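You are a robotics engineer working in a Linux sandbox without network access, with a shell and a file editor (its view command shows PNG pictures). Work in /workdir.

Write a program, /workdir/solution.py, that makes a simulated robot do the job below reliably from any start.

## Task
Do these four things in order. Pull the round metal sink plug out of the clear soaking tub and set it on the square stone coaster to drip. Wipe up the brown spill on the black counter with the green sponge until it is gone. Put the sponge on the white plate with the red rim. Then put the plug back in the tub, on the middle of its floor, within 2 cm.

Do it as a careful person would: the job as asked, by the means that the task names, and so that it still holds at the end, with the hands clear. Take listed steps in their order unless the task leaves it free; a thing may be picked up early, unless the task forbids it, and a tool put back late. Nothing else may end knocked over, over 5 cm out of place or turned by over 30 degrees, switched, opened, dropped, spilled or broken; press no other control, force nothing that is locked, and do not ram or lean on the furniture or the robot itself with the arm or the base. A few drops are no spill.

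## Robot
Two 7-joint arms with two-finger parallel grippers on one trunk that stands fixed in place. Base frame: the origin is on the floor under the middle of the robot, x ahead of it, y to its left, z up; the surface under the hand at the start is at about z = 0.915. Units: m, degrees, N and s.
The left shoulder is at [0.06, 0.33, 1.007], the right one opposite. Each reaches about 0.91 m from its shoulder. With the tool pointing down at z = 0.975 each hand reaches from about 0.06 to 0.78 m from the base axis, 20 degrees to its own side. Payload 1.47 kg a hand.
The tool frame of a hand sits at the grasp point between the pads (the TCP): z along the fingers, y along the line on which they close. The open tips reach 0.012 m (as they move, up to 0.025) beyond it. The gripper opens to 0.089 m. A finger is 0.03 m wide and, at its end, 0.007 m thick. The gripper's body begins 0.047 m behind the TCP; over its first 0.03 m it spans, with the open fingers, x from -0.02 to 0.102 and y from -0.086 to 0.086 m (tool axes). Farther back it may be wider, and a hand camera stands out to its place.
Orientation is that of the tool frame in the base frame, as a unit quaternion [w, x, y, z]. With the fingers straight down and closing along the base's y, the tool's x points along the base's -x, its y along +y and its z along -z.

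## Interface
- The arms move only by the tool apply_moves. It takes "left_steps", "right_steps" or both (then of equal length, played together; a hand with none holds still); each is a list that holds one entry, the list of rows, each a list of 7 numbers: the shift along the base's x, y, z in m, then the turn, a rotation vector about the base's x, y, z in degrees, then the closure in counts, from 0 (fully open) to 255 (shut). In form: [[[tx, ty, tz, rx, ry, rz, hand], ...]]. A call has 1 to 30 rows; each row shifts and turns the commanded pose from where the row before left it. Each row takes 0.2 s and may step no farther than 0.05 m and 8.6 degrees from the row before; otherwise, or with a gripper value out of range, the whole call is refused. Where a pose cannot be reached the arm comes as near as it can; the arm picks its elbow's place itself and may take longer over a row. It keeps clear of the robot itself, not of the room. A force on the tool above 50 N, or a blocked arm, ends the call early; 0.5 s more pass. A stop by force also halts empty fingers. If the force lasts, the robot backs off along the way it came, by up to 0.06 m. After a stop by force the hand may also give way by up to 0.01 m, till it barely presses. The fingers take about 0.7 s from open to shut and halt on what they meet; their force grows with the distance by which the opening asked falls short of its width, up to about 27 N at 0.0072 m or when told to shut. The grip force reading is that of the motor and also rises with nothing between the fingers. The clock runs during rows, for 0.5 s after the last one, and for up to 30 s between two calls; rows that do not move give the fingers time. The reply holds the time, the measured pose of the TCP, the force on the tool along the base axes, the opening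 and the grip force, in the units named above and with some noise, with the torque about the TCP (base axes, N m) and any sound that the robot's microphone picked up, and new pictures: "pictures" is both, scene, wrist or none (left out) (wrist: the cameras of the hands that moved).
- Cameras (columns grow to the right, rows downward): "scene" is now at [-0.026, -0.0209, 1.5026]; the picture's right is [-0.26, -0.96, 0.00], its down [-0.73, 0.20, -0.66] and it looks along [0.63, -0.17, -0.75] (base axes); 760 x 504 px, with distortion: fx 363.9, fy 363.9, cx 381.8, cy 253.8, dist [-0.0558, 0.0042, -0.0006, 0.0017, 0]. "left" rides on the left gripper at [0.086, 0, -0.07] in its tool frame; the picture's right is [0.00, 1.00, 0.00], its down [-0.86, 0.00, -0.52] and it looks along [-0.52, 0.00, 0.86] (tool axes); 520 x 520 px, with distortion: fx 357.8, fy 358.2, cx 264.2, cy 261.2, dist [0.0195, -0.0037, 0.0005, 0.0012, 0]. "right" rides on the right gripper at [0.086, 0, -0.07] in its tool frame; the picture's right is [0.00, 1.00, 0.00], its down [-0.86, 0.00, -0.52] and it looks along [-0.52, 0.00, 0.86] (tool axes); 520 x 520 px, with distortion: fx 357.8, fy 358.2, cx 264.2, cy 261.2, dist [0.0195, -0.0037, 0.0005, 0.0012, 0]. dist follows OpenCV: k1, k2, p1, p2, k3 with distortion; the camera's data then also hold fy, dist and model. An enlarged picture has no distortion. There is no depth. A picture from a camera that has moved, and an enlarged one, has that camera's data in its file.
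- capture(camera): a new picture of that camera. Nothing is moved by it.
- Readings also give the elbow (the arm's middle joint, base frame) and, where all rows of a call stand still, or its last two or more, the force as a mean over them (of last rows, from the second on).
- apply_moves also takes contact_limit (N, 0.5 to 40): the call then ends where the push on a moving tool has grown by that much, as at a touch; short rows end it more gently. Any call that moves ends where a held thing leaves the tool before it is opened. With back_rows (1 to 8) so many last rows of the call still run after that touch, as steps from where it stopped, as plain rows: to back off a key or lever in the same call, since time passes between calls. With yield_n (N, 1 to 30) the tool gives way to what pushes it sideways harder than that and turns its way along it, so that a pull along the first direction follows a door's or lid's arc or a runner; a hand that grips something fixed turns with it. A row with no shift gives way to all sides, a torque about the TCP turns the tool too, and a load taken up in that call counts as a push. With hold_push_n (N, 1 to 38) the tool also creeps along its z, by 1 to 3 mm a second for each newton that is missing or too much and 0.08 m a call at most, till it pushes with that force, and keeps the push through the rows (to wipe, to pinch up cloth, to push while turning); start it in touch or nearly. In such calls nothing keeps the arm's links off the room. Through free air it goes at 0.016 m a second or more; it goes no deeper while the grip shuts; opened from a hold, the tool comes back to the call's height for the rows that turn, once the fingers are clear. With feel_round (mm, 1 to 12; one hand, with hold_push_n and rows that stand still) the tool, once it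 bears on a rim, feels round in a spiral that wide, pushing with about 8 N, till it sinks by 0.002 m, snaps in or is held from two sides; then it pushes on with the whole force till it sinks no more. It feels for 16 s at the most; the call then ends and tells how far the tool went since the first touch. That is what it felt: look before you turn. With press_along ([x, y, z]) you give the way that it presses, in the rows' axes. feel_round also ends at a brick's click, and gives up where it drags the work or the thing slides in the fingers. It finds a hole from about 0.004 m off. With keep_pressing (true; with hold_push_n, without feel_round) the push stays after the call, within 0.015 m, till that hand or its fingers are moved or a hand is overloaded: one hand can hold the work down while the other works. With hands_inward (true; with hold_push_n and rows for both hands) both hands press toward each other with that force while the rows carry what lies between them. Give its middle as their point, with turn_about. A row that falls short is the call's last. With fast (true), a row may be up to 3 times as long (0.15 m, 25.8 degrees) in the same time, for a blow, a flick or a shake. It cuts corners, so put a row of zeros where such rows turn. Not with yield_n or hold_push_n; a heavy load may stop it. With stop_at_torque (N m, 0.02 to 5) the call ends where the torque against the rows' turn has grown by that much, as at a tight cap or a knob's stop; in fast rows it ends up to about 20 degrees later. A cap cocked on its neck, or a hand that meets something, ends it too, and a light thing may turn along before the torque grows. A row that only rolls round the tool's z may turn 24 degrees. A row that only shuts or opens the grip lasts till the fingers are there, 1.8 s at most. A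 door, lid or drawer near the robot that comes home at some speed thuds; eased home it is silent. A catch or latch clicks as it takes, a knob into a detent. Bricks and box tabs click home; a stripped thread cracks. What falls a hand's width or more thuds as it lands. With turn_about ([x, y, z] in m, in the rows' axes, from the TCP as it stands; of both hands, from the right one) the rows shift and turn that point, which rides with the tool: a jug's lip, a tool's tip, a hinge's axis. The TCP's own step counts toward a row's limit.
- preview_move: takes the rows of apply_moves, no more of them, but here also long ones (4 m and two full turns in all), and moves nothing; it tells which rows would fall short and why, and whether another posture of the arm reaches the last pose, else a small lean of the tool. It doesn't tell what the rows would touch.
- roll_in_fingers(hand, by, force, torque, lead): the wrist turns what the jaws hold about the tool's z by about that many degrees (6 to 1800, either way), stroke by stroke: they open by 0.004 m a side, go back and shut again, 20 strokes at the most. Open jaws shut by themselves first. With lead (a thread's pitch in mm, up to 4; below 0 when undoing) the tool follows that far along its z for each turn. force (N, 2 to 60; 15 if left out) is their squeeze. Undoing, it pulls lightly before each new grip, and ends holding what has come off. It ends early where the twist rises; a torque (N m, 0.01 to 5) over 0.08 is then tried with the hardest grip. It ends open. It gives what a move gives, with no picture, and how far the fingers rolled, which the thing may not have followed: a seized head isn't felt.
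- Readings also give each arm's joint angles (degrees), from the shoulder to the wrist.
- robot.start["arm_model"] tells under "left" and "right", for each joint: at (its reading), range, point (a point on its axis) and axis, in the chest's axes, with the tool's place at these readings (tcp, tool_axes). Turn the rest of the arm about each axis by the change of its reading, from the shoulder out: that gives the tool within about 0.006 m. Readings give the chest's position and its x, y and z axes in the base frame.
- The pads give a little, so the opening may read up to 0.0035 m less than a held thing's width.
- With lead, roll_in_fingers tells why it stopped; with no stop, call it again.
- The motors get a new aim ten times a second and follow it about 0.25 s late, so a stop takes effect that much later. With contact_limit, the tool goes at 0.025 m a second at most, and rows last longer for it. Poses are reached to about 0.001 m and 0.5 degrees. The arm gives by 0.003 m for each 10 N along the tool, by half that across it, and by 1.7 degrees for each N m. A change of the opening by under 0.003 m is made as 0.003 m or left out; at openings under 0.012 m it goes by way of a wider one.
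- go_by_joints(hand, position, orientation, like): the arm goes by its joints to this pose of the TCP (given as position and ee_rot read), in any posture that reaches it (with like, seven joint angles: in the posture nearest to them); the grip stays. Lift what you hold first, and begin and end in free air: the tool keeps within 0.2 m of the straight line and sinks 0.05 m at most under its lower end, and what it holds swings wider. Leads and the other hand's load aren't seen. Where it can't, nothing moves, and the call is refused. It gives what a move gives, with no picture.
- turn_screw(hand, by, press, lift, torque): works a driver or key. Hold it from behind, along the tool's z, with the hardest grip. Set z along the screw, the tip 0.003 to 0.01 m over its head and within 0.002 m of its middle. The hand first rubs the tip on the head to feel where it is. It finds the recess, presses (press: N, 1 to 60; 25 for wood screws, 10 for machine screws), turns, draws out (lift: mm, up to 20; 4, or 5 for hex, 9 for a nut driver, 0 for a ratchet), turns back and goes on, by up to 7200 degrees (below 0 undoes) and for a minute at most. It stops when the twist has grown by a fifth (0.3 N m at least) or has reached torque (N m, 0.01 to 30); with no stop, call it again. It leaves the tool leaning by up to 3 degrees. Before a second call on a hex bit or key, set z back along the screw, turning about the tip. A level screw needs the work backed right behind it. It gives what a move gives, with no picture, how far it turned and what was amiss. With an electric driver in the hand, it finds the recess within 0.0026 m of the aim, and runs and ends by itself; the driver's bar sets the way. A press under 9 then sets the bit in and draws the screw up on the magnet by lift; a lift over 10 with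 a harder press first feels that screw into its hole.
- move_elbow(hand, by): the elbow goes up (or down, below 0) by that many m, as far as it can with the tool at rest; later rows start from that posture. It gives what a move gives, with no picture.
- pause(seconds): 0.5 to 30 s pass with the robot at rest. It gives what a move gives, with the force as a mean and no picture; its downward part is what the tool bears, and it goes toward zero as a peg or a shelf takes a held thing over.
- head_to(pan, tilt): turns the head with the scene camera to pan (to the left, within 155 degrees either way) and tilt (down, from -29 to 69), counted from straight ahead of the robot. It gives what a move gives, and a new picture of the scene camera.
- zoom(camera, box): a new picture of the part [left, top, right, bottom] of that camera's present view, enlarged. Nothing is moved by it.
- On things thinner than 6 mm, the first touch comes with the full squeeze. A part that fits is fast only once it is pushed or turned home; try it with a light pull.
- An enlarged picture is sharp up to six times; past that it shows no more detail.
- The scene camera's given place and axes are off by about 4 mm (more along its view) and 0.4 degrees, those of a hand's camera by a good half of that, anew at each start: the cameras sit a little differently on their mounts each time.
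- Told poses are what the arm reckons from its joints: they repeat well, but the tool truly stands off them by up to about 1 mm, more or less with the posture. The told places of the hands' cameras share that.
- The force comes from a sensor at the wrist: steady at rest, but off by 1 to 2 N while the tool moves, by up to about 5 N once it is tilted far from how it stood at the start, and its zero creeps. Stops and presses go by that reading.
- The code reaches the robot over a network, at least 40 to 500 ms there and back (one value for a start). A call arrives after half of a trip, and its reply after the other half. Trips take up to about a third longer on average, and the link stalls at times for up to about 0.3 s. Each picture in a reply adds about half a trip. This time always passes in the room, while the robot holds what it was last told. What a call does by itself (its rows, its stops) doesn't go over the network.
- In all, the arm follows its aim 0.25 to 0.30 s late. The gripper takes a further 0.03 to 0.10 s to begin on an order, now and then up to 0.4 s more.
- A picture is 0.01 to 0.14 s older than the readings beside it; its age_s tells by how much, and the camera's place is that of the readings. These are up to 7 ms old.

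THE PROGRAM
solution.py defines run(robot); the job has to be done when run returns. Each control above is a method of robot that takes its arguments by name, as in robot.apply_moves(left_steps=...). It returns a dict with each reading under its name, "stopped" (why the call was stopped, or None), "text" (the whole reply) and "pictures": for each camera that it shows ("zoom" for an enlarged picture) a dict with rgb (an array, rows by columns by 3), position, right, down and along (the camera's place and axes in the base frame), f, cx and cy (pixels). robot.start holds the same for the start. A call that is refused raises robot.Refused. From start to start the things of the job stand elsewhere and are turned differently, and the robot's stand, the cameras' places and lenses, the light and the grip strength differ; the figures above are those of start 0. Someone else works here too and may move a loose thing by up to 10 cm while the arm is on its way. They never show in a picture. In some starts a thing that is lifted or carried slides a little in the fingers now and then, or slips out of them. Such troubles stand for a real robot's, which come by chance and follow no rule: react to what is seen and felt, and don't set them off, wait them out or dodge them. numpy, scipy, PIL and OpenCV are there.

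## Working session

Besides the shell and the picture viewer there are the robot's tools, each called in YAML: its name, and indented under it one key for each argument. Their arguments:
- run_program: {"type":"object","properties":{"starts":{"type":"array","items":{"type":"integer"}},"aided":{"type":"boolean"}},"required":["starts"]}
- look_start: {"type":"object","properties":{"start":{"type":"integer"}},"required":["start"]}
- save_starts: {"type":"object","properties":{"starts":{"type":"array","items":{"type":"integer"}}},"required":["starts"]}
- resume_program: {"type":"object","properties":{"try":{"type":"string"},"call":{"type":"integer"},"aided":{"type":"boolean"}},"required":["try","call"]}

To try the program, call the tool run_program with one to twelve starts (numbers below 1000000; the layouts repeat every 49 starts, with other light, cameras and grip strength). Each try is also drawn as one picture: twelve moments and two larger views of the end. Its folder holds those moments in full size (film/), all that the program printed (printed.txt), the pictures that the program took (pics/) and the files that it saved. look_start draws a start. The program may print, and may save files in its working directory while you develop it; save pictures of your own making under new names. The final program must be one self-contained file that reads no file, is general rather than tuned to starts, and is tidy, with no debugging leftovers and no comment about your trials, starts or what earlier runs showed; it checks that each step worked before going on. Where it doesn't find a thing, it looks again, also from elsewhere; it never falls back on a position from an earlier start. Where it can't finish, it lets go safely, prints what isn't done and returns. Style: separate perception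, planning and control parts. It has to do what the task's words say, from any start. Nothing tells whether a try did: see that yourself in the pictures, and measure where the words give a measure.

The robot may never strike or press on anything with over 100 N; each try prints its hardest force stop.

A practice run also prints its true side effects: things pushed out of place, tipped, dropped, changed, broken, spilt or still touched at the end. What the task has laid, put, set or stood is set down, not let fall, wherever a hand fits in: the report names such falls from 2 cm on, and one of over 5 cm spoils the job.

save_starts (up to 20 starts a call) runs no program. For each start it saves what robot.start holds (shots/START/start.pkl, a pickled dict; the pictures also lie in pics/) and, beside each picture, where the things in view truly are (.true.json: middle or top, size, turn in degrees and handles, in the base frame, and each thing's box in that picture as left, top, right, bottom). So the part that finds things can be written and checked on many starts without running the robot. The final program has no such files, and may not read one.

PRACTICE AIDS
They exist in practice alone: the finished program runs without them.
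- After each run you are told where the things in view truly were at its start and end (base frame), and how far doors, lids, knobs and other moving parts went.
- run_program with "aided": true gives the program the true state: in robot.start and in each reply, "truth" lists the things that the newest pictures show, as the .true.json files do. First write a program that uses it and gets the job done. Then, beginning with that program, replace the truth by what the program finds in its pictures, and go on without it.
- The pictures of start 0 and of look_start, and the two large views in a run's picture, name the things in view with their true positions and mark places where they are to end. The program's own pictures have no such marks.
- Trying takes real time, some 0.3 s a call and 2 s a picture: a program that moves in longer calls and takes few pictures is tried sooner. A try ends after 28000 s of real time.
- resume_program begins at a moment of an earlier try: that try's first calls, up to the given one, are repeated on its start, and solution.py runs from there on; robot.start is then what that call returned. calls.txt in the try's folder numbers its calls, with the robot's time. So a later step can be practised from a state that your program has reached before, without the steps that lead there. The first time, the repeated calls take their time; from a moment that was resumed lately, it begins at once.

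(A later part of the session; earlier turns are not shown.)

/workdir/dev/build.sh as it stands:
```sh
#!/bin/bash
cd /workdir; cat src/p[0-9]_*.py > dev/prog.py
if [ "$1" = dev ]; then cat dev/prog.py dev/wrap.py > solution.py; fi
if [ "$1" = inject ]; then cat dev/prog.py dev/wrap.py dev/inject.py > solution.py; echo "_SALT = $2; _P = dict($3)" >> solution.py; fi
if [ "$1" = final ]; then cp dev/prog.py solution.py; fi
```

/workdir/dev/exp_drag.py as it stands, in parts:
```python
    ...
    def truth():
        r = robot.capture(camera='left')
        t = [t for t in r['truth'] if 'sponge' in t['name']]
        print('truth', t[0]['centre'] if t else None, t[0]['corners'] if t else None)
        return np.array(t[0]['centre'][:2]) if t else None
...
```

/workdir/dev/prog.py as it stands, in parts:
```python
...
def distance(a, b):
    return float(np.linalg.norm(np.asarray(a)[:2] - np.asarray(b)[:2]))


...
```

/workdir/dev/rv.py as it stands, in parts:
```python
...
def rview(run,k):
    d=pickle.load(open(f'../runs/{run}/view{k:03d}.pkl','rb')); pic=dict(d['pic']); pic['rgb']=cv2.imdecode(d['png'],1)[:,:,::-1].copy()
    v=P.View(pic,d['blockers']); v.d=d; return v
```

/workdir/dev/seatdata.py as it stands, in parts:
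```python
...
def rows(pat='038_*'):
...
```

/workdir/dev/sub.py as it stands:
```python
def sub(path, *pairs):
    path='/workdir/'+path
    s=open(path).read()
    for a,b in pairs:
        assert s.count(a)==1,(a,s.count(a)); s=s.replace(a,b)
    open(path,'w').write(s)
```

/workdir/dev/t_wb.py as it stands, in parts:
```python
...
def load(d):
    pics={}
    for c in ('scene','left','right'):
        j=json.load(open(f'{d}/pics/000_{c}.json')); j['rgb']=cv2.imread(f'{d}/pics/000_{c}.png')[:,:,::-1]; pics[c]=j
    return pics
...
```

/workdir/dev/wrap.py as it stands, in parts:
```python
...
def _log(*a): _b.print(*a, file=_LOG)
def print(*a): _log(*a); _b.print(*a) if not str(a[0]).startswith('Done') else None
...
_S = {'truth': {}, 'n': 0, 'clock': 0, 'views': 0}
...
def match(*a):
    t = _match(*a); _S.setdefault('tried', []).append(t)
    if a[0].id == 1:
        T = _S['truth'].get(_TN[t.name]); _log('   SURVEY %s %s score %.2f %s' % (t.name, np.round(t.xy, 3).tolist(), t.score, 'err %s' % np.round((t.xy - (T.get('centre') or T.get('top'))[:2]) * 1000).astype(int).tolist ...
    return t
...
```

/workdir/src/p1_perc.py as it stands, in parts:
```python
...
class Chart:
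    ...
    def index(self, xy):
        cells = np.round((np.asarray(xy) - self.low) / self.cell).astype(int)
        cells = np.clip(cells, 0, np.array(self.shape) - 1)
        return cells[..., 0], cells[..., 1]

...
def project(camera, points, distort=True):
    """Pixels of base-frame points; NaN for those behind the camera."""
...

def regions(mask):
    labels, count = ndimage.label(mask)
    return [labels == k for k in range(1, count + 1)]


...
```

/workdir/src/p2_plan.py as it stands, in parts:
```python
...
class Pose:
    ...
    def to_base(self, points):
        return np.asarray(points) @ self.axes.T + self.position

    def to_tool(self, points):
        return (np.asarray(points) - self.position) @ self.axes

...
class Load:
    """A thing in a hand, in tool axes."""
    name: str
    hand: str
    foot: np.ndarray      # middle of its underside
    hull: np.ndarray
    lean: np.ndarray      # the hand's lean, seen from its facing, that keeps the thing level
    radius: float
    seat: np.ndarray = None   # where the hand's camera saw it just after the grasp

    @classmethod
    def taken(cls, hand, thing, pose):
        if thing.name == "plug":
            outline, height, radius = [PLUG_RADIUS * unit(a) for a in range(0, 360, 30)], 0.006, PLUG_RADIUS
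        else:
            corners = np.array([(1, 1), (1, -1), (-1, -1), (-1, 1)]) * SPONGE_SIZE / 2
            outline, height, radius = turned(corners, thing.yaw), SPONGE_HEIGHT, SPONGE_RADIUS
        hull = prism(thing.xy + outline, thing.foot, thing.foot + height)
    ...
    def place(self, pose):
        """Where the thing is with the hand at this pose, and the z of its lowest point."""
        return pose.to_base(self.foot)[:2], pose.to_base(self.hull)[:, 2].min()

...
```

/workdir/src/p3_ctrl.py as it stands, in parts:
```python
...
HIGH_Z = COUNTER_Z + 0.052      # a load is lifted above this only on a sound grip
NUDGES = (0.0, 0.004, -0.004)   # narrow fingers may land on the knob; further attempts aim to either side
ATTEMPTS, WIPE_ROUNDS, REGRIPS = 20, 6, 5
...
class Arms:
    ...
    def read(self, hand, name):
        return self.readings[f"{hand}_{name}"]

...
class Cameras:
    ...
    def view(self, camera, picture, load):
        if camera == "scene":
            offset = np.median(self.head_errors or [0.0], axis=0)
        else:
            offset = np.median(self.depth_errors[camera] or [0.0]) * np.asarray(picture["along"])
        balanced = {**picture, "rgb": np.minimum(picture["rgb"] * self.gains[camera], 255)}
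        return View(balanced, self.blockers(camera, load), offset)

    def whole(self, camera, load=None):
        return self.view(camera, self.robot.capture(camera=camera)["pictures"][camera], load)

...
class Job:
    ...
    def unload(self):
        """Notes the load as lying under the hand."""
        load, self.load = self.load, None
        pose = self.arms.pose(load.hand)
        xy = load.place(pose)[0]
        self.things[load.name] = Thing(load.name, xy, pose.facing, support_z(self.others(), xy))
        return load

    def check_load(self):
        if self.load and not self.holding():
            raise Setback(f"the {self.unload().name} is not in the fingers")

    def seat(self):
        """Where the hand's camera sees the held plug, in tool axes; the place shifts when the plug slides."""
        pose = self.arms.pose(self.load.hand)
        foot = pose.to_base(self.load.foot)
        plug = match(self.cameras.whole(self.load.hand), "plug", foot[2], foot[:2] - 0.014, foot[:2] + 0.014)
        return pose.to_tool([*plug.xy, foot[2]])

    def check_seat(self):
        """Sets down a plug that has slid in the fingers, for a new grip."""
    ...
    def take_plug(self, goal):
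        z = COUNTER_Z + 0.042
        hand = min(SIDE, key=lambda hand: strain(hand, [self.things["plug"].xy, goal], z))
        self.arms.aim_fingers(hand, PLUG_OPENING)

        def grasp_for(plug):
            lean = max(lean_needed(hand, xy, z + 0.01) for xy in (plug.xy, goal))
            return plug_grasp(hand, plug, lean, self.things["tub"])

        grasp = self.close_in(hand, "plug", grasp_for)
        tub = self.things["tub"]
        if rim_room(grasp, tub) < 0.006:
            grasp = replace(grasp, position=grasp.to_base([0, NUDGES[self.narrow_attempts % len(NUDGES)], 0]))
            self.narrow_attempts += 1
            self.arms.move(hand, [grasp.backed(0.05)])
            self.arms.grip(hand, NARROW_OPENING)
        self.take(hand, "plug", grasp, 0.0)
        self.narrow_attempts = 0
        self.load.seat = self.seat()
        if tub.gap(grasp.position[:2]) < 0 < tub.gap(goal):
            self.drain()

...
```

```bash
cd /workdir; cat dev/wrap.py; cat dev/exp_drip.py; cat dev/sub.py; cat dev/seatdata.py; cat dev/rv.py; cat dev/lint.py
```

```text
# ---- development wrapper ----
import pickle as _pk, os as _os, time as _time
import builtins as _b
_LOG = open('log.txt', 'w', buffering=1)
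def _log(*a): _b.print(*a, file=_LOG)
def print(*a): _log(*a); _b.print(*a) if not str(a[0]).startswith('Done') else None
_TN = {'plug': 'plug', 'tub': 'soak tub', 'coaster': 'travertine coaster', 'sponge': 'green sponge', 'plate': 'side plate'}
_S = {'truth': {}, 'n': 0, 'clock': 0, 'views': 0}
class _R:
    def __init__(s, r): s._r = r; s.start = r.start; s.Refused = r.Refused; s._note(r.start)
    def _note(s, rep):
        if rep.get('pictures') and 'truth' in rep:
            _S['now'] = {t['name']: t for t in rep['truth']}
            for t in rep['truth']:
                n = t['name']
                if (t.get('centre') or t.get('top')) and not n.startswith(('pecan in', 'orange')):
                    o = _S['truth'].get(n); c = t.get('centre') or t.get('top')
                    if o and distance(c, o.get('centre') or o.get('top')) > 0.004:
                        _log('   TRUTH moved' if n not in ('plug', 'green sponge') else '   truth', n, o.get('centre') or o.get('top'), '->', c, 'tilt', t.get('tilt'))
                    _S['truth'][n] = t
    def __getattr__(s, name):
        f = getattr(s._r, name)
        def g(**k):
            rep = f(**k); _S['n'] += 1; s._note(rep); _S['clock'] = rep.get('clock', _S['clock'])
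            if name == 'apply_moves':
                h = 'left' if 'left_steps' in k else 'right'
                st = rep['stopped']
                _log('  #%d t%.0f %s n%d %s p%s F%s w%.4f ff%.1f q4 %.0f q7 %.0f el%s %s' % (_S['n'], rep['clock'], h[0], len(k[h + '_steps'][0]), {a: b for a, b in k.items() if 'steps' not in a} or '', rep[h + '_position'], rep[h + '_force'], rep[h + '_gripper_width'], rep[h + '_finger_force'], rep[h + '_joint angles'][3], rep[h + '_joint angles'][6], np.round(rep[h + '_elbow'], 2).tolist(), 'touch' if st and 'as much as was asked' in st else ('STOP ' + st if st else '')))
                for line in rep['text'].split('\n'):
                    if 'sound' in line or 'heard' in line or 'short' in line: _log('   NOTE', line)
            return rep
        return g
_cview = Cameras.view
def _vi(self, camera, picture, load):
    v = _cview(self, camera, picture, load); _S['views'] += 1; v.id = _S['views']
    _pk.dump({'camera': camera, 'told': picture['position'], 'pic': {k: x for k, x in v.camera.items() if k != 'rgb'}, 'png': cv2.imencode('.png', np.round(v.rgb).astype(np.uint8)[:, :, ::-1])[1], 'gains': self.gains[camera], 'blockers': list(v.blockers), 'truth': dict(_S['truth']), 'now': list(_S.get('now', {})), 'call': _S['n']}, open('view%03d.pkl' % v.id, 'wb'))
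    return v
Cameras.view = _vi
_find = find; _match = match
def match(*a):
    t = _match(*a); _S.setdefault('tried', []).append(t)
    if a[0].id == 1:
        T = _S['truth'].get(_TN[t.name]); _log('   SURVEY %s %s score %.2f %s' % (t.name, np.round(t.xy, 3).tolist(), t.score, 'err %s' % np.round((t.xy - (T.get('centre') or T.get('top'))[:2]) * 1000).astype(int).tolist() if T else ''))
    return t
def find(view, name, near=None, within=0.13, foot=COUNTER_Z):
    _S['tried'] = []; r = _find(view, name, near, within, foot); t = r or _S['tried'][0]
    T = _S['truth'].get(_TN[name]); e = ''
    if T:
        c = T.get('centre') or T.get('top'); e = 'err %s%s' % (np.round((t.xy - c[:2]) * 1000).astype(int).tolist(), '' if _TN[name] in _S.get('now', {}) else ' (old)')
        if T.get('tilt'): e += ' TILT %s' % T['tilt']
    _log('   FIND v%d %s near %s foot %.3f -> %s yaw %.0f score %.2f %s %s' % (view.id, name, None if near is None else np.round(near, 3).tolist(), foot, np.round(t.xy, 3).tolist(), t.yaw, t.score, e, ('WEAK' if len(_S['tried']) > 1 else '') if r else 'MISS'))
    return r
_insp = Mess.inspect
def _in(self, view, things):
    pre = self.dirt.max(); _insp(self, view, things)
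    _log('   MESS v%d round %d predicted %.4f puddles %d dirt %.3f cells %d' % (view.id, self.rounds, pre, self.puddles.sum(), self.dirt.max(), (self.dirt > 0.01).sum()))
    im = self.last[0].copy(); im2 = im.copy(); im2[self.dirt > 0.01] = (0, 0, 255); im2[self.dirt > 0.029] = (0, 255, 0); im2[self.dirt > 0.09] = (255, 255, 0); im2[self.puddles] = (255, 0, 0)
    cv2.imwrite('mess%d.png' % self.rounds, np.hstack([im, im2])[::-1, ::-1, ::-1].astype(np.uint8))
Mess.inspect = _in
_pw = plan_wipe
def plan_wipe(*a):
    t = _time.time(); w = _pw(*a)
    if w: _log('   WIPE facing %.0f length %.2f left %.3f  (%.1fs)' % (w.facing, np.linalg.norm(np.diff(w.path, axis=0), axis=1).sum(), w.left.max(), _time.time() - t))
    return w
def run(robot):
    job = Job(_R(robot)); _log('   GAINS', {k: g.round(2).tolist() for k, g in job.cameras.gains.items()}); _inject(job); job.work(); _log('   HEAD', np.round(job.cameras.head_errors, 3).tolist(), {h: np.round(np.array(e) * 1000).astype(int).tolist() for h, e in job.cameras.depth_errors.items()})
    if job.spill is not None and not job.load:
        job.arms.aim_fingers('left', FULL_OPENING)
        job.arms.travel('left', vantage('left', job.spill.mean(axis=0), 0.18)); v = job.cameras.whole('left')
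        cv2.imwrite('after.png', v.rgb[:, :, ::-1].astype(np.uint8)); job.arms.park('left')

_fm = find_moved
def find_moved(view, last):
    t = _fm(view, last)
    if t: _log('   REVIEW v%d %s %s -> %s' % (view.id, last.name, np.round(last.xy, 3), np.round(t.xy, 3)))
    return t

def _inject(job): pass

_seat = Job.seat
def _se(self):
    _S['tried'] = []; s = _seat(self); T = _S['truth'].get('plug'); pose = self.arms.pose(self.load.hand)
    true = pose.to_tool(T['centre']) if T else np.zeros(3)
    if self.load.seat is None: _S['seat0'] = true
    _log('   SEAT v%d score %.2f seen %s shift %s true shift %s tilt %s' % (_S['views'], _S['tried'][-1].score, np.round(1000 * (s - self.load.foot), 1).tolist(), None if self.load.seat is None else round(1000 * distance(s, self.load.seat), 1), np.round(1000 * (true - _S['seat0'])).tolist(), T and T.get('tilt')))
    return s
Job.seat = _se

def run(robot):
    job = Job(_R(robot)); job.persist(job.survey)
    for k in range(3):
        job.put_plug('coaster', 0.014); print('on coaster', k + 1, 'call', _S['n'])
        job.put_plug('tub', 0.012); job.let_go(); print('in tub, parked', k + 1, 'call', _S['n'])
    for box in ([250,130,400,280],[250,250,400,400],[350,130,500,280],[350,250,500,400]):
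        robot.zoom(camera='scene', box=box)
def sub(path, *pairs):
    path='/workdir/'+path
    s=open(path).read()
    for a,b in pairs:
        assert s.count(a)==1,(a,s.count(a)); s=s.replace(a,b)
    open(path,'w').write(s)
import re,glob,numpy as np
def rows(pat='038_*'):
    out=[]
    for f in sorted(glob.glob('../runs/%s/log.txt'%pat)):
        ref=None
        for l in open(f):
            m=re.search(r'SEAT v(\d+) .*shift (\S+) true shift (\[.*?\]) tilt (\S+)',l)
            if m:
                if m[2]=='None': ref=int(m[1])
                else: out.append((f.split('/')[2],ref,int(m[1]),np.array(eval(m[3])),m[4]))
    return out
import pickle, cv2, numpy as np, prog as P
def rview(run,k):
    d=pickle.load(open(f'../runs/{run}/view{k:03d}.pkl','rb')); pic=dict(d['pic']); pic['rgb']=cv2.imdecode(d['png'],1)[:,:,::-1].copy()
    v=P.View(pic,d['blockers']); v.d=d; return v
import ast,builtins,sys,re
src=open('/workdir/dev/prog.py').read(); t=ast.parse(src)
defined=set(dir(builtins)); used={}
for n in ast.walk(t):
    if isinstance(n,(ast.FunctionDef,ast.ClassDef)): defined.add(n.name)
    elif isinstance(n,ast.arg): defined.add(n.arg)
    elif isinstance(n,ast.alias): defined.add((n.asname or n.name).split('.')[0])
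    elif isinstance(n,ast.ExceptHandler) and n.name: defined.add(n.name)
    elif isinstance(n,ast.Name):
        if isinstance(n.ctx,ast.Store): defined.add(n.id)
        else: used[n.id]=n.lineno
print('undefined',{k:v for k,v in used.items() if k not in defined})
attrs={n.attr for n in ast.walk(t) if isinstance(n,ast.Attribute)}
print('unused',[n for n in defined if n not in used and n not in attrs and n not in dir(builtins) and not n.startswith('_')])
meth={n.name for n in ast.walk(t) if isinstance(n,ast.FunctionDef)}|{n.attr for n in ast.walk(t) if isinstance(n,ast.Attribute) and isinstance(n.ctx,ast.Store)}|{n.target.id for n in ast.walk(t) if isinstance(n,ast.AnnAssign)}
print('odd attrs',sorted({a for a in re.findall(r'(?:self|arms|cameras|mess|load)\.(\w+)',src) if a not in meth}))
print('long',[i+1 for i,l in enumerate(src.split('\n')) if len(l)>120], len(src.split('\n')),'lines')
```

```bash
cd /workdir/dev; python3 - <<'E'
from sub import sub
sub('src/p1_perc.py',
('''def regions(mask):
''','''def knob_slide(before, after, knob):
    """By how many pixels the held knob, at about this place, has moved toward the fingertips between two views."""
    column, row = np.round(project(after.camera, knob)).astype(int)
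    old, new = (cv2.GaussianBlur(np.sqrt(view.rgb[..., 0]), (0, 0), 1.0) for view in (before, after))
    pattern = old[row - 20:row + 21, column - 16:column + 17]
    fit = cv2.matchTemplate(new[row - 60:row + 33, column - 22:column + 23], pattern, cv2.TM_CCOEFF_NORMED)
    return 40 - int(fit.max(axis=1).argmax())


def regions(mask):
'''))
sub('src/p2_plan.py',
("    seat: np.ndarray = None   # where the hand's camera saw it just after the grasp\n",
 "    seat: View = None     # what the hand's camera saw just after the grasp\n"))
sub('src/p3_ctrl.py',
('''    def seat(self):
        """Where the hand's camera sees the held plug, in tool axes; the place shifts when the plug slides."""
        pose = self.arms.pose(self.load.hand)
        foot = pose.to_base(self.load.foot)
        plug = match(self.cameras.whole(self.load.hand), "plug", foot[2], foot[:2] - 0.014, foot[:2] + 0.014)
        return pose.to_tool([*plug.xy, foot[2]])

''',''),
('''        load = self.load
        if load.seat is None or self.regrips >= REGRIPS or distance(self.seat(), load.seat) < 0.0025:
            return
        self.regrips += 1
        xy = load.place(self.arms.pose(load.hand))[0]
''','''        load = self.load
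        if load.seat is None or self.regrips >= REGRIPS:
            return
        pose = self.arms.pose(load.hand)
        if knob_slide(load.seat, self.cameras.whole(load.hand), pose.to_base([0, 0, 0.0145])) < SLIDE_PIXELS:
            return
        self.regrips += 1
        xy = load.place(pose)[0]
'''),
("        self.load.seat = self.seat()\n","        self.load.seat = self.cameras.whole(hand)\n"),
("NUDGES = (0.0,","SLIDE_PIXELS = 4                # about 2 mm at the knob\nNUDGES = (0.0,"))
s=open('wrap.py').read()
i=s.index('_seat = Job.seat')
s=s[:i]+'''_ks = knob_slide
def knob_slide(before, after, knob):
    px = _ks(before, after, knob)
    def true(v):
        T = v.truth.get('plug')
        if not T: return np.zeros(3)
        c = v.picture; d = np.array(T['centre']) - c['position']; a, dn = np.array(c['along']), np.array(c['down'])
        return np.array([d @ (-a * 0.517 - dn * 0.856), d @ c['right'], d @ (a * 0.856 - dn * 0.517)])
    _log('   SEAT v%d v%d px %d true shift %s tilt %s' % (before.id, after.id, px, np.round(1000 * (true(after) - true(before))).tolist(), after.truth.get('plug', {}).get('tilt')))
    return px
'''
s=s.replace("v.id = _S['views']\n","v.id = _S['views']; v.truth = dict(_S['truth'])\n")
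open('wrap.py','w').write(s)
E
./build.sh dev; python3 lint.py; python3 - <<'E'
import sys; sys.path.insert(0,'/workdir/dev')
import os; os.chdir('/workdir/dev')
from rv import *
from seatdata import rows
R=rows('038_*')
def knob(v):
    c=v.camera; z=np.array(c['along'])*0.856-np.array(c['down'])*0.517; x=-np.array(c['along'])*0.517-np.array(c['down'])*0.856
    return v.position-0.086*x+0.0845*z
out=[(P.knob_slide(rview(r[0],r[1]),(b:=rview(r[0],r[2])),knob(b)),int(r[3][2])) for r in R]
print(sorted(set(out)))
E
```

```text
undefined {}
unused ['run']
odd attrs []
long [] 1513 lines
[(-1, 0), (-1, 1), (0, -1), (0, 0), (0, 1), (1, 0), (1, 1), (6, 4), (7, 3), (7, 4), (9, 5), (10, 8), (14, 5), (19, 9), (23, 10)]
```

```bash
cd /workdir/dev; cat t_final.py; python3 t_final.py '032_*'; ls ../runs | tail -30
```

```text
"""Before/after crops of the spill from a batch's film: python3 dev/t_final.py '015_*'"""
import sys,glob,json,os
import numpy as np, cv2
sys.path.insert(0,'/workdir/dev')
import prog as P
rows=[]
for d in sorted(glob.glob('/workdir/runs/'+sys.argv[1]),key=lambda d:int(d.split('start')[-1])):
    pics=[]
    for f in sorted(glob.glob(d+'/pics/*.json')):
        if f.endswith('true.json'): continue
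        j=json.load(open(f)); j['rgb']=cv2.imread(f[:-5]+'.png')[:,:,::-1]; j['file']=os.path.basename(f)
        if j['position'][2]>1.4 and not j['file'].startswith('000'): pics.append(j)
    scenes=[p for p in pics if 'scene' in p['file']]
    v=P.View(scenes[0]); sp=P.match(v,'sponge',P.COUNTER_Z,P.WORK_LOW,P.WORK_HIGH)
    mid=sp.xy-[0.26,0]; ch=P.Chart.around(mid,0.15,0.00125)
    zooms=[p for p in pics if 'zoom' in p['file'] and np.linalg.norm(P.project(p,[*mid,P.COUNTER_Z])-np.array(p['rgb'].shape[1::-1])/2)<0.12*p['rgb'].shape[1]]
    use=[zooms[0],zooms[-1],scenes[-1]] if zooms else [scenes[0],scenes[0],scenes[-1]]
    ims=[np.clip(255*(P.View(p).flatten(ch,P.COUNTER_Z)[0]/255)**0.75,0,255)[::-1,::-1].astype(np.uint8) for p in use]
    im=np.ascontiguousarray(np.hstack(ims)); cv2.putText(im,'%s r%d'%(d.split('start')[-1],len(zooms)-1),(4,20),0,0.7,(255,255,0),2); rows.append(im)
if len(rows)%2: rows.append(rows[0]*0)
h=min(r.shape[0] for r in rows); w=min(r.shape[1] for r in rows); rows=[r[:h,:w] for r in rows]
cv2.imwrite('/workdir/dev/m1.png',np.vstack([np.hstack(rows[i:i+2]) for i in range(0,len(rows),2)])[:,:,::-1])
031_start985
031_start988
031_start992
031_start994
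031_start996
032_start327
032_start40
032_start41
032_start42
032_start43
032_start44
032_start45
032_start46
032_start47
032_start48
032_start52011
032_start7777
033_start48
034_start48
035_start48
036_start0
037_start48
038_start1013
038_start124
038_start327
038_start46
038_start48
038_start50
038_start57
038_start996
```

View /workdir/dev/m1.png

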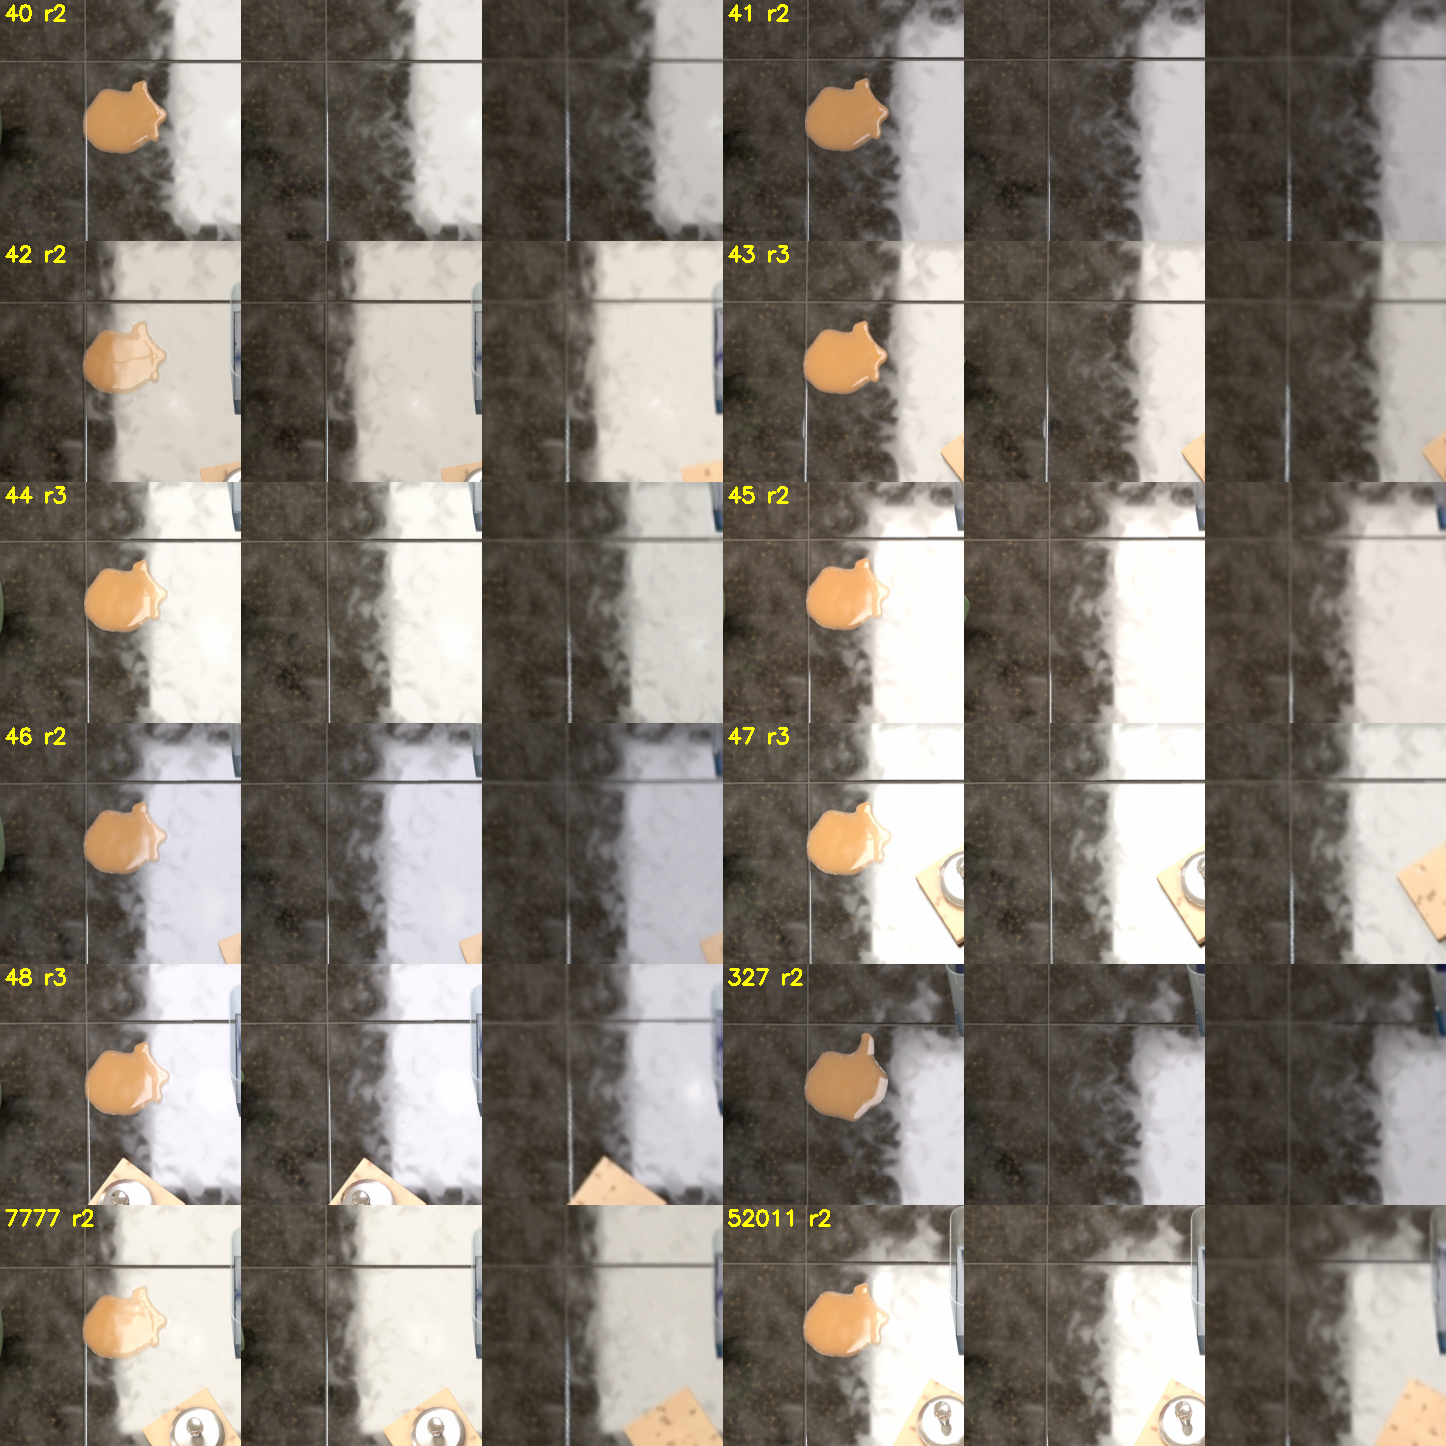

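```bash
cd /workdir/dev; ./build.sh dev; cat exp_drip.py >> ../solution.py
```

```text
(no output)
```

run_program:
  starts: [57,48,46,327,996,1013,124,50]
  aided: true

```text
start 57: the program ran to its end; ended at 344 s after 186 calls; force stops 0; side effects: none; picture: runs/039_start57/film.png
truly, at the start (base frame, m): plug middle [0.648, 0.07, 0.932], turned -90.0 degrees; travertine coaster middle [0.272, 0.144, 0.919], turned 155.0 degrees; green sponge middle [0.68, 0.28, 0.93]; side plate middle [0.333, -0.11, 0.925], turned -146.0 degrees; soak tub top [0.648, 0.07, 0.919], turned -90.0 degrees; pecan in its shell middle [0.545, -0.463, 0.931], turned -82.0 degrees; pecan in its shell middle [0.545, -0.495, 0.931], turned -94.0 degrees; pecan in its shell middle [0.545, -0.431, 0.931], turned -92.0 degrees; pecan in its shell middle [0.545, -0.527, 0.931], turned -94.0 degrees; pecan in its shell middle [0.545, -0.399, 0.931], turned -96.0 degrees; pecan in its shell middle [0.545, -0.559, 0.931], turned -82.0 degrees; pecan in its shell middle [0.545, -0.367, 0.931], turned -83.0 degrees; pecan in its shell middle [0.545, -0.335, 0.931], turned -90.0 degrees; wooden fruit tray middle [0.6, -0.45, 0.932], turned -90.0 degrees; orange half middle [0.635, -0.443, 0.939], turned -90.0 degrees; orange half middle [0.635, -0.531, 0.939], turned -90.0 degrees
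truly, at the end (base frame, m): plug middle [0.648, 0.065, 0.932], turned -60.0 degrees; travertine coaster middle [0.272, 0.143, 0.919], turned 155.0 degrees; green sponge middle [0.68, 0.28, 0.93]; side plate middle [0.333, -0.11, 0.925], turned -146.0 degrees; soak tub top [0.648, 0.07, 0.919], turned -90.0 degrees
truly, parts that move: citrus press lever turns from 0 (shut) to 92 (open) degrees: 0 at the start, 0 to 0 on the way, 0 at the end; pecan cracker lever turns from 0 (shut) to 92 (open) degrees: 0 at the start, 0 to 0 on the way, 0 at the end
Trying again: the plug is not in the fingers.
on coaster 1 call 39
Trying again: the plug has slid in the fingers.
in tub, parked 1 call 75
on coaster 2 call 95
Trying again: the plug is not in the fingers.
in tub, parked 2 call 129
Trying again: the plug is not in the fingers.
on coaster 3 call 162
in tub, parked 3 call 182

start 48: the program ran to its end; ended at 253 s after 132 calls; force stops 0; side effects: none; picture: runs/039_start48/film.png
truly, at the start (base frame, m): plug middle [0.429, 0.02, 0.932], turned -90.0 degrees; travertine coaster middle [0.256, 0.221, 0.919], turned -37.0 degrees; green sponge middle [0.68, 0.23, 0.93]; side plate middle [0.27, -0.19, 0.925], turned 178.0 degrees; soak tub top [0.429, 0.02, 0.919], turned -90.0 degrees; soaking tub middle [0.429, 0.02, 0.945], turned -90.0 degrees; nut dish middle [0.469, -0.21, 0.938], turned -90.0 degrees; pecan in its shell middle [0.545, -0.385, 0.931], turned -90.0 degrees
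truly, at the end (base frame, m): plug middle [0.429, 0.021, 0.932], turned -101.0 degrees; travertine coaster middle [0.256, 0.221, 0.919], turned -38.0 degrees; green sponge middle [0.68, 0.23, 0.93]; side plate middle [0.27, -0.19, 0.925], turned 178.0 degrees; soak tub top [0.429, 0.02, 0.919], turned -90.0 degrees
on coaster 1 call 28
in tub, parked 1 call 48
on coaster 2 call 68
in tub, parked 2 call 88
on coaster 3 call 108
in tub, parked 3 call 128

start 46: the program ran to its end; ended at 305 s after 140 calls; force stops 0; side effects: none; picture: runs/039_start46/film.png
truly, at the start (base frame, m): plug middle [0.652, 0.02, 0.932], turned -90.0 degrees; travertine coaster middle [0.362, 0.047, 0.919], turned 112.0 degrees; green sponge middle [0.78, 0.23, 0.93]; side plate middle [0.37, -0.249, 0.925], turned -150.0 degrees; soak tub top [0.652, 0.02, 0.919], turned -90.0 degrees; soaking tub middle [0.652, 0.02, 0.945], turned -90.0 degrees
truly, at the end (base frame, m): plug middle [0.649, 0.02, 0.932], turned -99.0 degrees; travertine coaster middle [0.363, 0.047, 0.919], turned 112.0 degrees; green sponge middle [0.78, 0.23, 0.93]; side plate middle [0.37, -0.249, 0.925], turned -150.0 degrees
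on coaster 1 call 25
in tub, parked 1 call 45
on coaster 2 call 65
in tub, parked 2 call 85
on coaster 3 call 105
Trying again: the plug is not in the fingers.
in tub, parked 3 call 136

start 327: the program ran to its end; ended at 288 s after 145 calls; force stops 0; side effects: none; picture: runs/039_start327/film.png
truly, at the start (base frame, m): plug middle [0.731, 0.07, 0.932], turned -90.0 degrees; travertine coaster middle [0.465, 0.055, 0.919], turned -64.0 degrees; green sponge middle [0.88, 0.28, 0.93]; side plate middle [0.521, -0.204, 0.925], turned -57.0 degrees
truly, at the end (base frame, m): plug middle [0.733, 0.066, 0.932], turned -58.0 degrees; travertine coaster middle [0.465, 0.055, 0.919], turned -64.0 degrees; green sponge middle [0.88, 0.28, 0.93]; side plate middle [0.521, -0.204, 0.925], turned -57.0 degrees
on coaster 1 call 25
Trying again: the plug is not in the fingers.
in tub, parked 1 call 55
on coaster 2 call 81
in tub, parked 2 call 101
on coaster 3 call 121
in tub, parked 3 call 141

start 996: the program ran to its end; ended at 284 s after 156 calls; force stops 0; side effects: none; picture: runs/039_start996/film.png
truly, at the start (base frame, m): plug middle [0.653, 0.02, 0.932], turned -90.0 degrees; travertine coaster middle [0.269, 0.121, 0.919], turned 111.0 degrees; green sponge middle [0.73, 0.23, 0.93]; side plate middle [0.333, -0.126, 0.925], turned 110.0 degrees; soak tub top [0.653, 0.02, 0.919], turned -90.0 degrees; soaking tub middle [0.653, 0.02, 0.945], turned -90.0 degrees; nut dish middle [0.693, -0.21, 0.938], turned -90.0 degrees; pecan in its shell middle [0.595, -0.385, 0.931], turned -90.0 degrees
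truly, at the end (base frame, m): plug middle [0.653, 0.021, 0.932], turned -100.0 degrees; travertine coaster middle [0.27, 0.121, 0.919], turned 111.0 degrees; green sponge middle [0.73, 0.23, 0.93]; side plate middle [0.333, -0.126, 0.925], turned 110.0 degrees; soak tub top [0.653, 0.02, 0.919], turned -90.0 degrees
truly, parts that move: citrus press lever turns from 0 (shut) to 92 (open) degrees: 0 at the start, 0 to 0 on the way, 0 at the end; pecan cracker lever turns from 0 (shut) to 92 (open) degrees: 0 at the start, 0 to 0 on the way, 0 at the end
on coaster 1 call 25
in tub, parked 1 call 45
Trying again: the plug is not in the fingers.
on coaster 2 call 76
in tub, parked 2 call 96
on coaster 3 call 116
Trying again: the plug has slid in the fingers.
in tub, parked 3 call 152

start 1013: the program ran to its end; ended at 265 s after 139 calls; force stops 0; side effects: none; picture: runs/039_start1013/film.png
truly, at the start (base frame, m): plug middle [0.731, 0.07, 0.932], turned -90.0 degrees; travertine coaster middle [0.465, 0.055, 0.919], turned -64.0 degrees; green sponge middle [0.88, 0.28, 0.93]; side plate middle [0.521, -0.204, 0.925], turned -57.0 degrees; soak tub top [0.731, 0.07, 0.919], turned -90.0 degrees
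truly, at the end (base frame, m): plug middle [0.732, 0.069, 0.932], turned -93.0 degrees; travertine coaster middle [0.465, 0.054, 0.919], turned -64.0 degrees; green sponge middle [0.88, 0.28, 0.93]; side plate middle [0.521, -0.204, 0.925], turned -57.0 degrees
on coaster 1 call 25
Trying again: the plug is not in the fingers.
in tub, parked 1 call 55
on coaster 2 call 75
in tub, parked 2 call 95
on coaster 3 call 115
in tub, parked 3 call 135

start 124: the program ran to its end; ended at 297 s after 148 calls; force stops 0; side effects: none; picture: runs/039_start124/film.png
truly, at the start (base frame, m): plug middle [0.556, 0.02, 0.932], turned -90.0 degrees; travertine coaster middle [0.319, 0.125, 0.919], turned -47.0 degrees; green sponge middle [0.78, 0.23, 0.93]; side plate middle [0.361, -0.333, 0.925], turned 86.0 degrees; soak tub top [0.556, 0.02, 0.919], turned -90.0 degrees; soaking tub middle [0.556, 0.02, 0.945], turned -90.0 degrees; nut dish middle [0.596, -0.21, 0.938], turned -90.0 degrees; pecan in its shell middle [0.645, -0.385, 0.931], turned -90.0 degrees
truly, at the end (base frame, m): plug middle [0.556, 0.018, 0.932], turned -105.0 degrees; travertine coaster middle [0.319, 0.125, 0.919], turned -47.0 degrees; green sponge middle [0.78, 0.23, 0.93]; side plate middle [0.361, -0.333, 0.925], turned 86.0 degrees
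on coaster 1 call 27
in tub, parked 1 call 47
on coaster 2 call 67
Trying again: the plug is not in the fingers.
Looking again: the plug is not where it was last seen.
in tub, parked 2 call 104
on coaster 3 call 124
in tub, parked 3 call 144

start 50: the program crashed; ended at 303 s after 204 calls; force stops 0; side effects: utility sink drain plug tipped; utility sink drain plug is still touched; utility sink drain plug was dropped, not set down; plug was let fall 5 cm into its place; picture: runs/039_start50/film.png
truly, at the start (base frame, m): plug middle [0.633, 0.02, 0.932], turned -90.0 degrees; travertine coaster middle [0.343, 0.053, 0.919], turned -67.0 degrees; green sponge middle [0.68, 0.23, 0.93]; side plate middle [0.421, -0.178, 0.925], turned 49.0 degrees; soak tub top [0.633, 0.02, 0.919], turned -90.0 degrees; soaking tub middle [0.633, 0.02, 0.945], turned -90.0 degrees
truly, at the end (base frame, m): plug middle [0.42, 0.02, 0.928], turned -133.0 degrees; travertine coaster middle [0.343, 0.053, 0.919], turned -67.0 degrees; green sponge middle [0.68, 0.23, 0.93]; side plate middle [0.421, -0.178, 0.925], turned 49.0 degrees; soak tub top [0.633, 0.02, 0.919], turned -90.0 degrees; soaking tub middle [0.633, 0.02, 0.945], turned -90.0 degrees; nut dish middle [0.673, -0.21, 0.938], turned -90.0 degrees; pecan in its shell middle [0.545, -0.385, 0.931], turned -90.0 degrees
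truly, parts that move: citrus press lever turns from 0 (shut) to 92 (open) degrees: 0 at the start, 0 to 0 on the way, 0 at the end; pecan cracker lever turns from 0 (shut) to 92 (open) degrees: 0 at the start, 0 to 0 on the way, 0 at the end
Trying again: the plug has slid in the fingers.
on coaster 1 call 40
Trying again: the plug is not in the fingers.
in tub, parked 1 call 73
Trying again: the plug is not in the fingers.
Looking again: the plug is not where it was last seen.
Trying again: the fingers met something above the plug.
Trying again: the fingers met something above the plug.
Trying again: the fingers met something above the plug.
Trying again: the fingers met something above the plug.
Trying again: the fingers met something above the plug.
Trying again: the fingers met something above the plug.
Trying again: the fingers met something above the plug.
Trying again: the fingers met something above the plug.
Trying again: the plug is not in the fingers.
Trying again: the fingers met something above the plug.
Trying again: the plug is not in the fingers.
Trying again: the fingers met something above the plug.
Trying again: the fingers met something above the plug.
Trying again: the fingers met something above the plug.
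Trying again: the fingers met something above the plug.
Trying again: the fingers met something above the plug.
Trying again: the fingers met something above the plug.
Trying again: the fingers met something above the plug.
Traceback (most recent call last):
  File "solution.py", line 1608, in run
    job.put_plug('coaster', 0.014); print('on coaster', k + 1, 'call', _S['n'])
    ~~~~~~~~~~~~^^^^^^^^^^^^^^^^^^
  File "solution.py", line 1401, in put_plug
    self.persist(attempt)
    ~~~~~~~~~~~~^^^^^^^^^
  File "solution.py", line 1390, in persist
    raise Stuck("too many attempts failed")
<run_path>.Stuck: too many attempts failed
```

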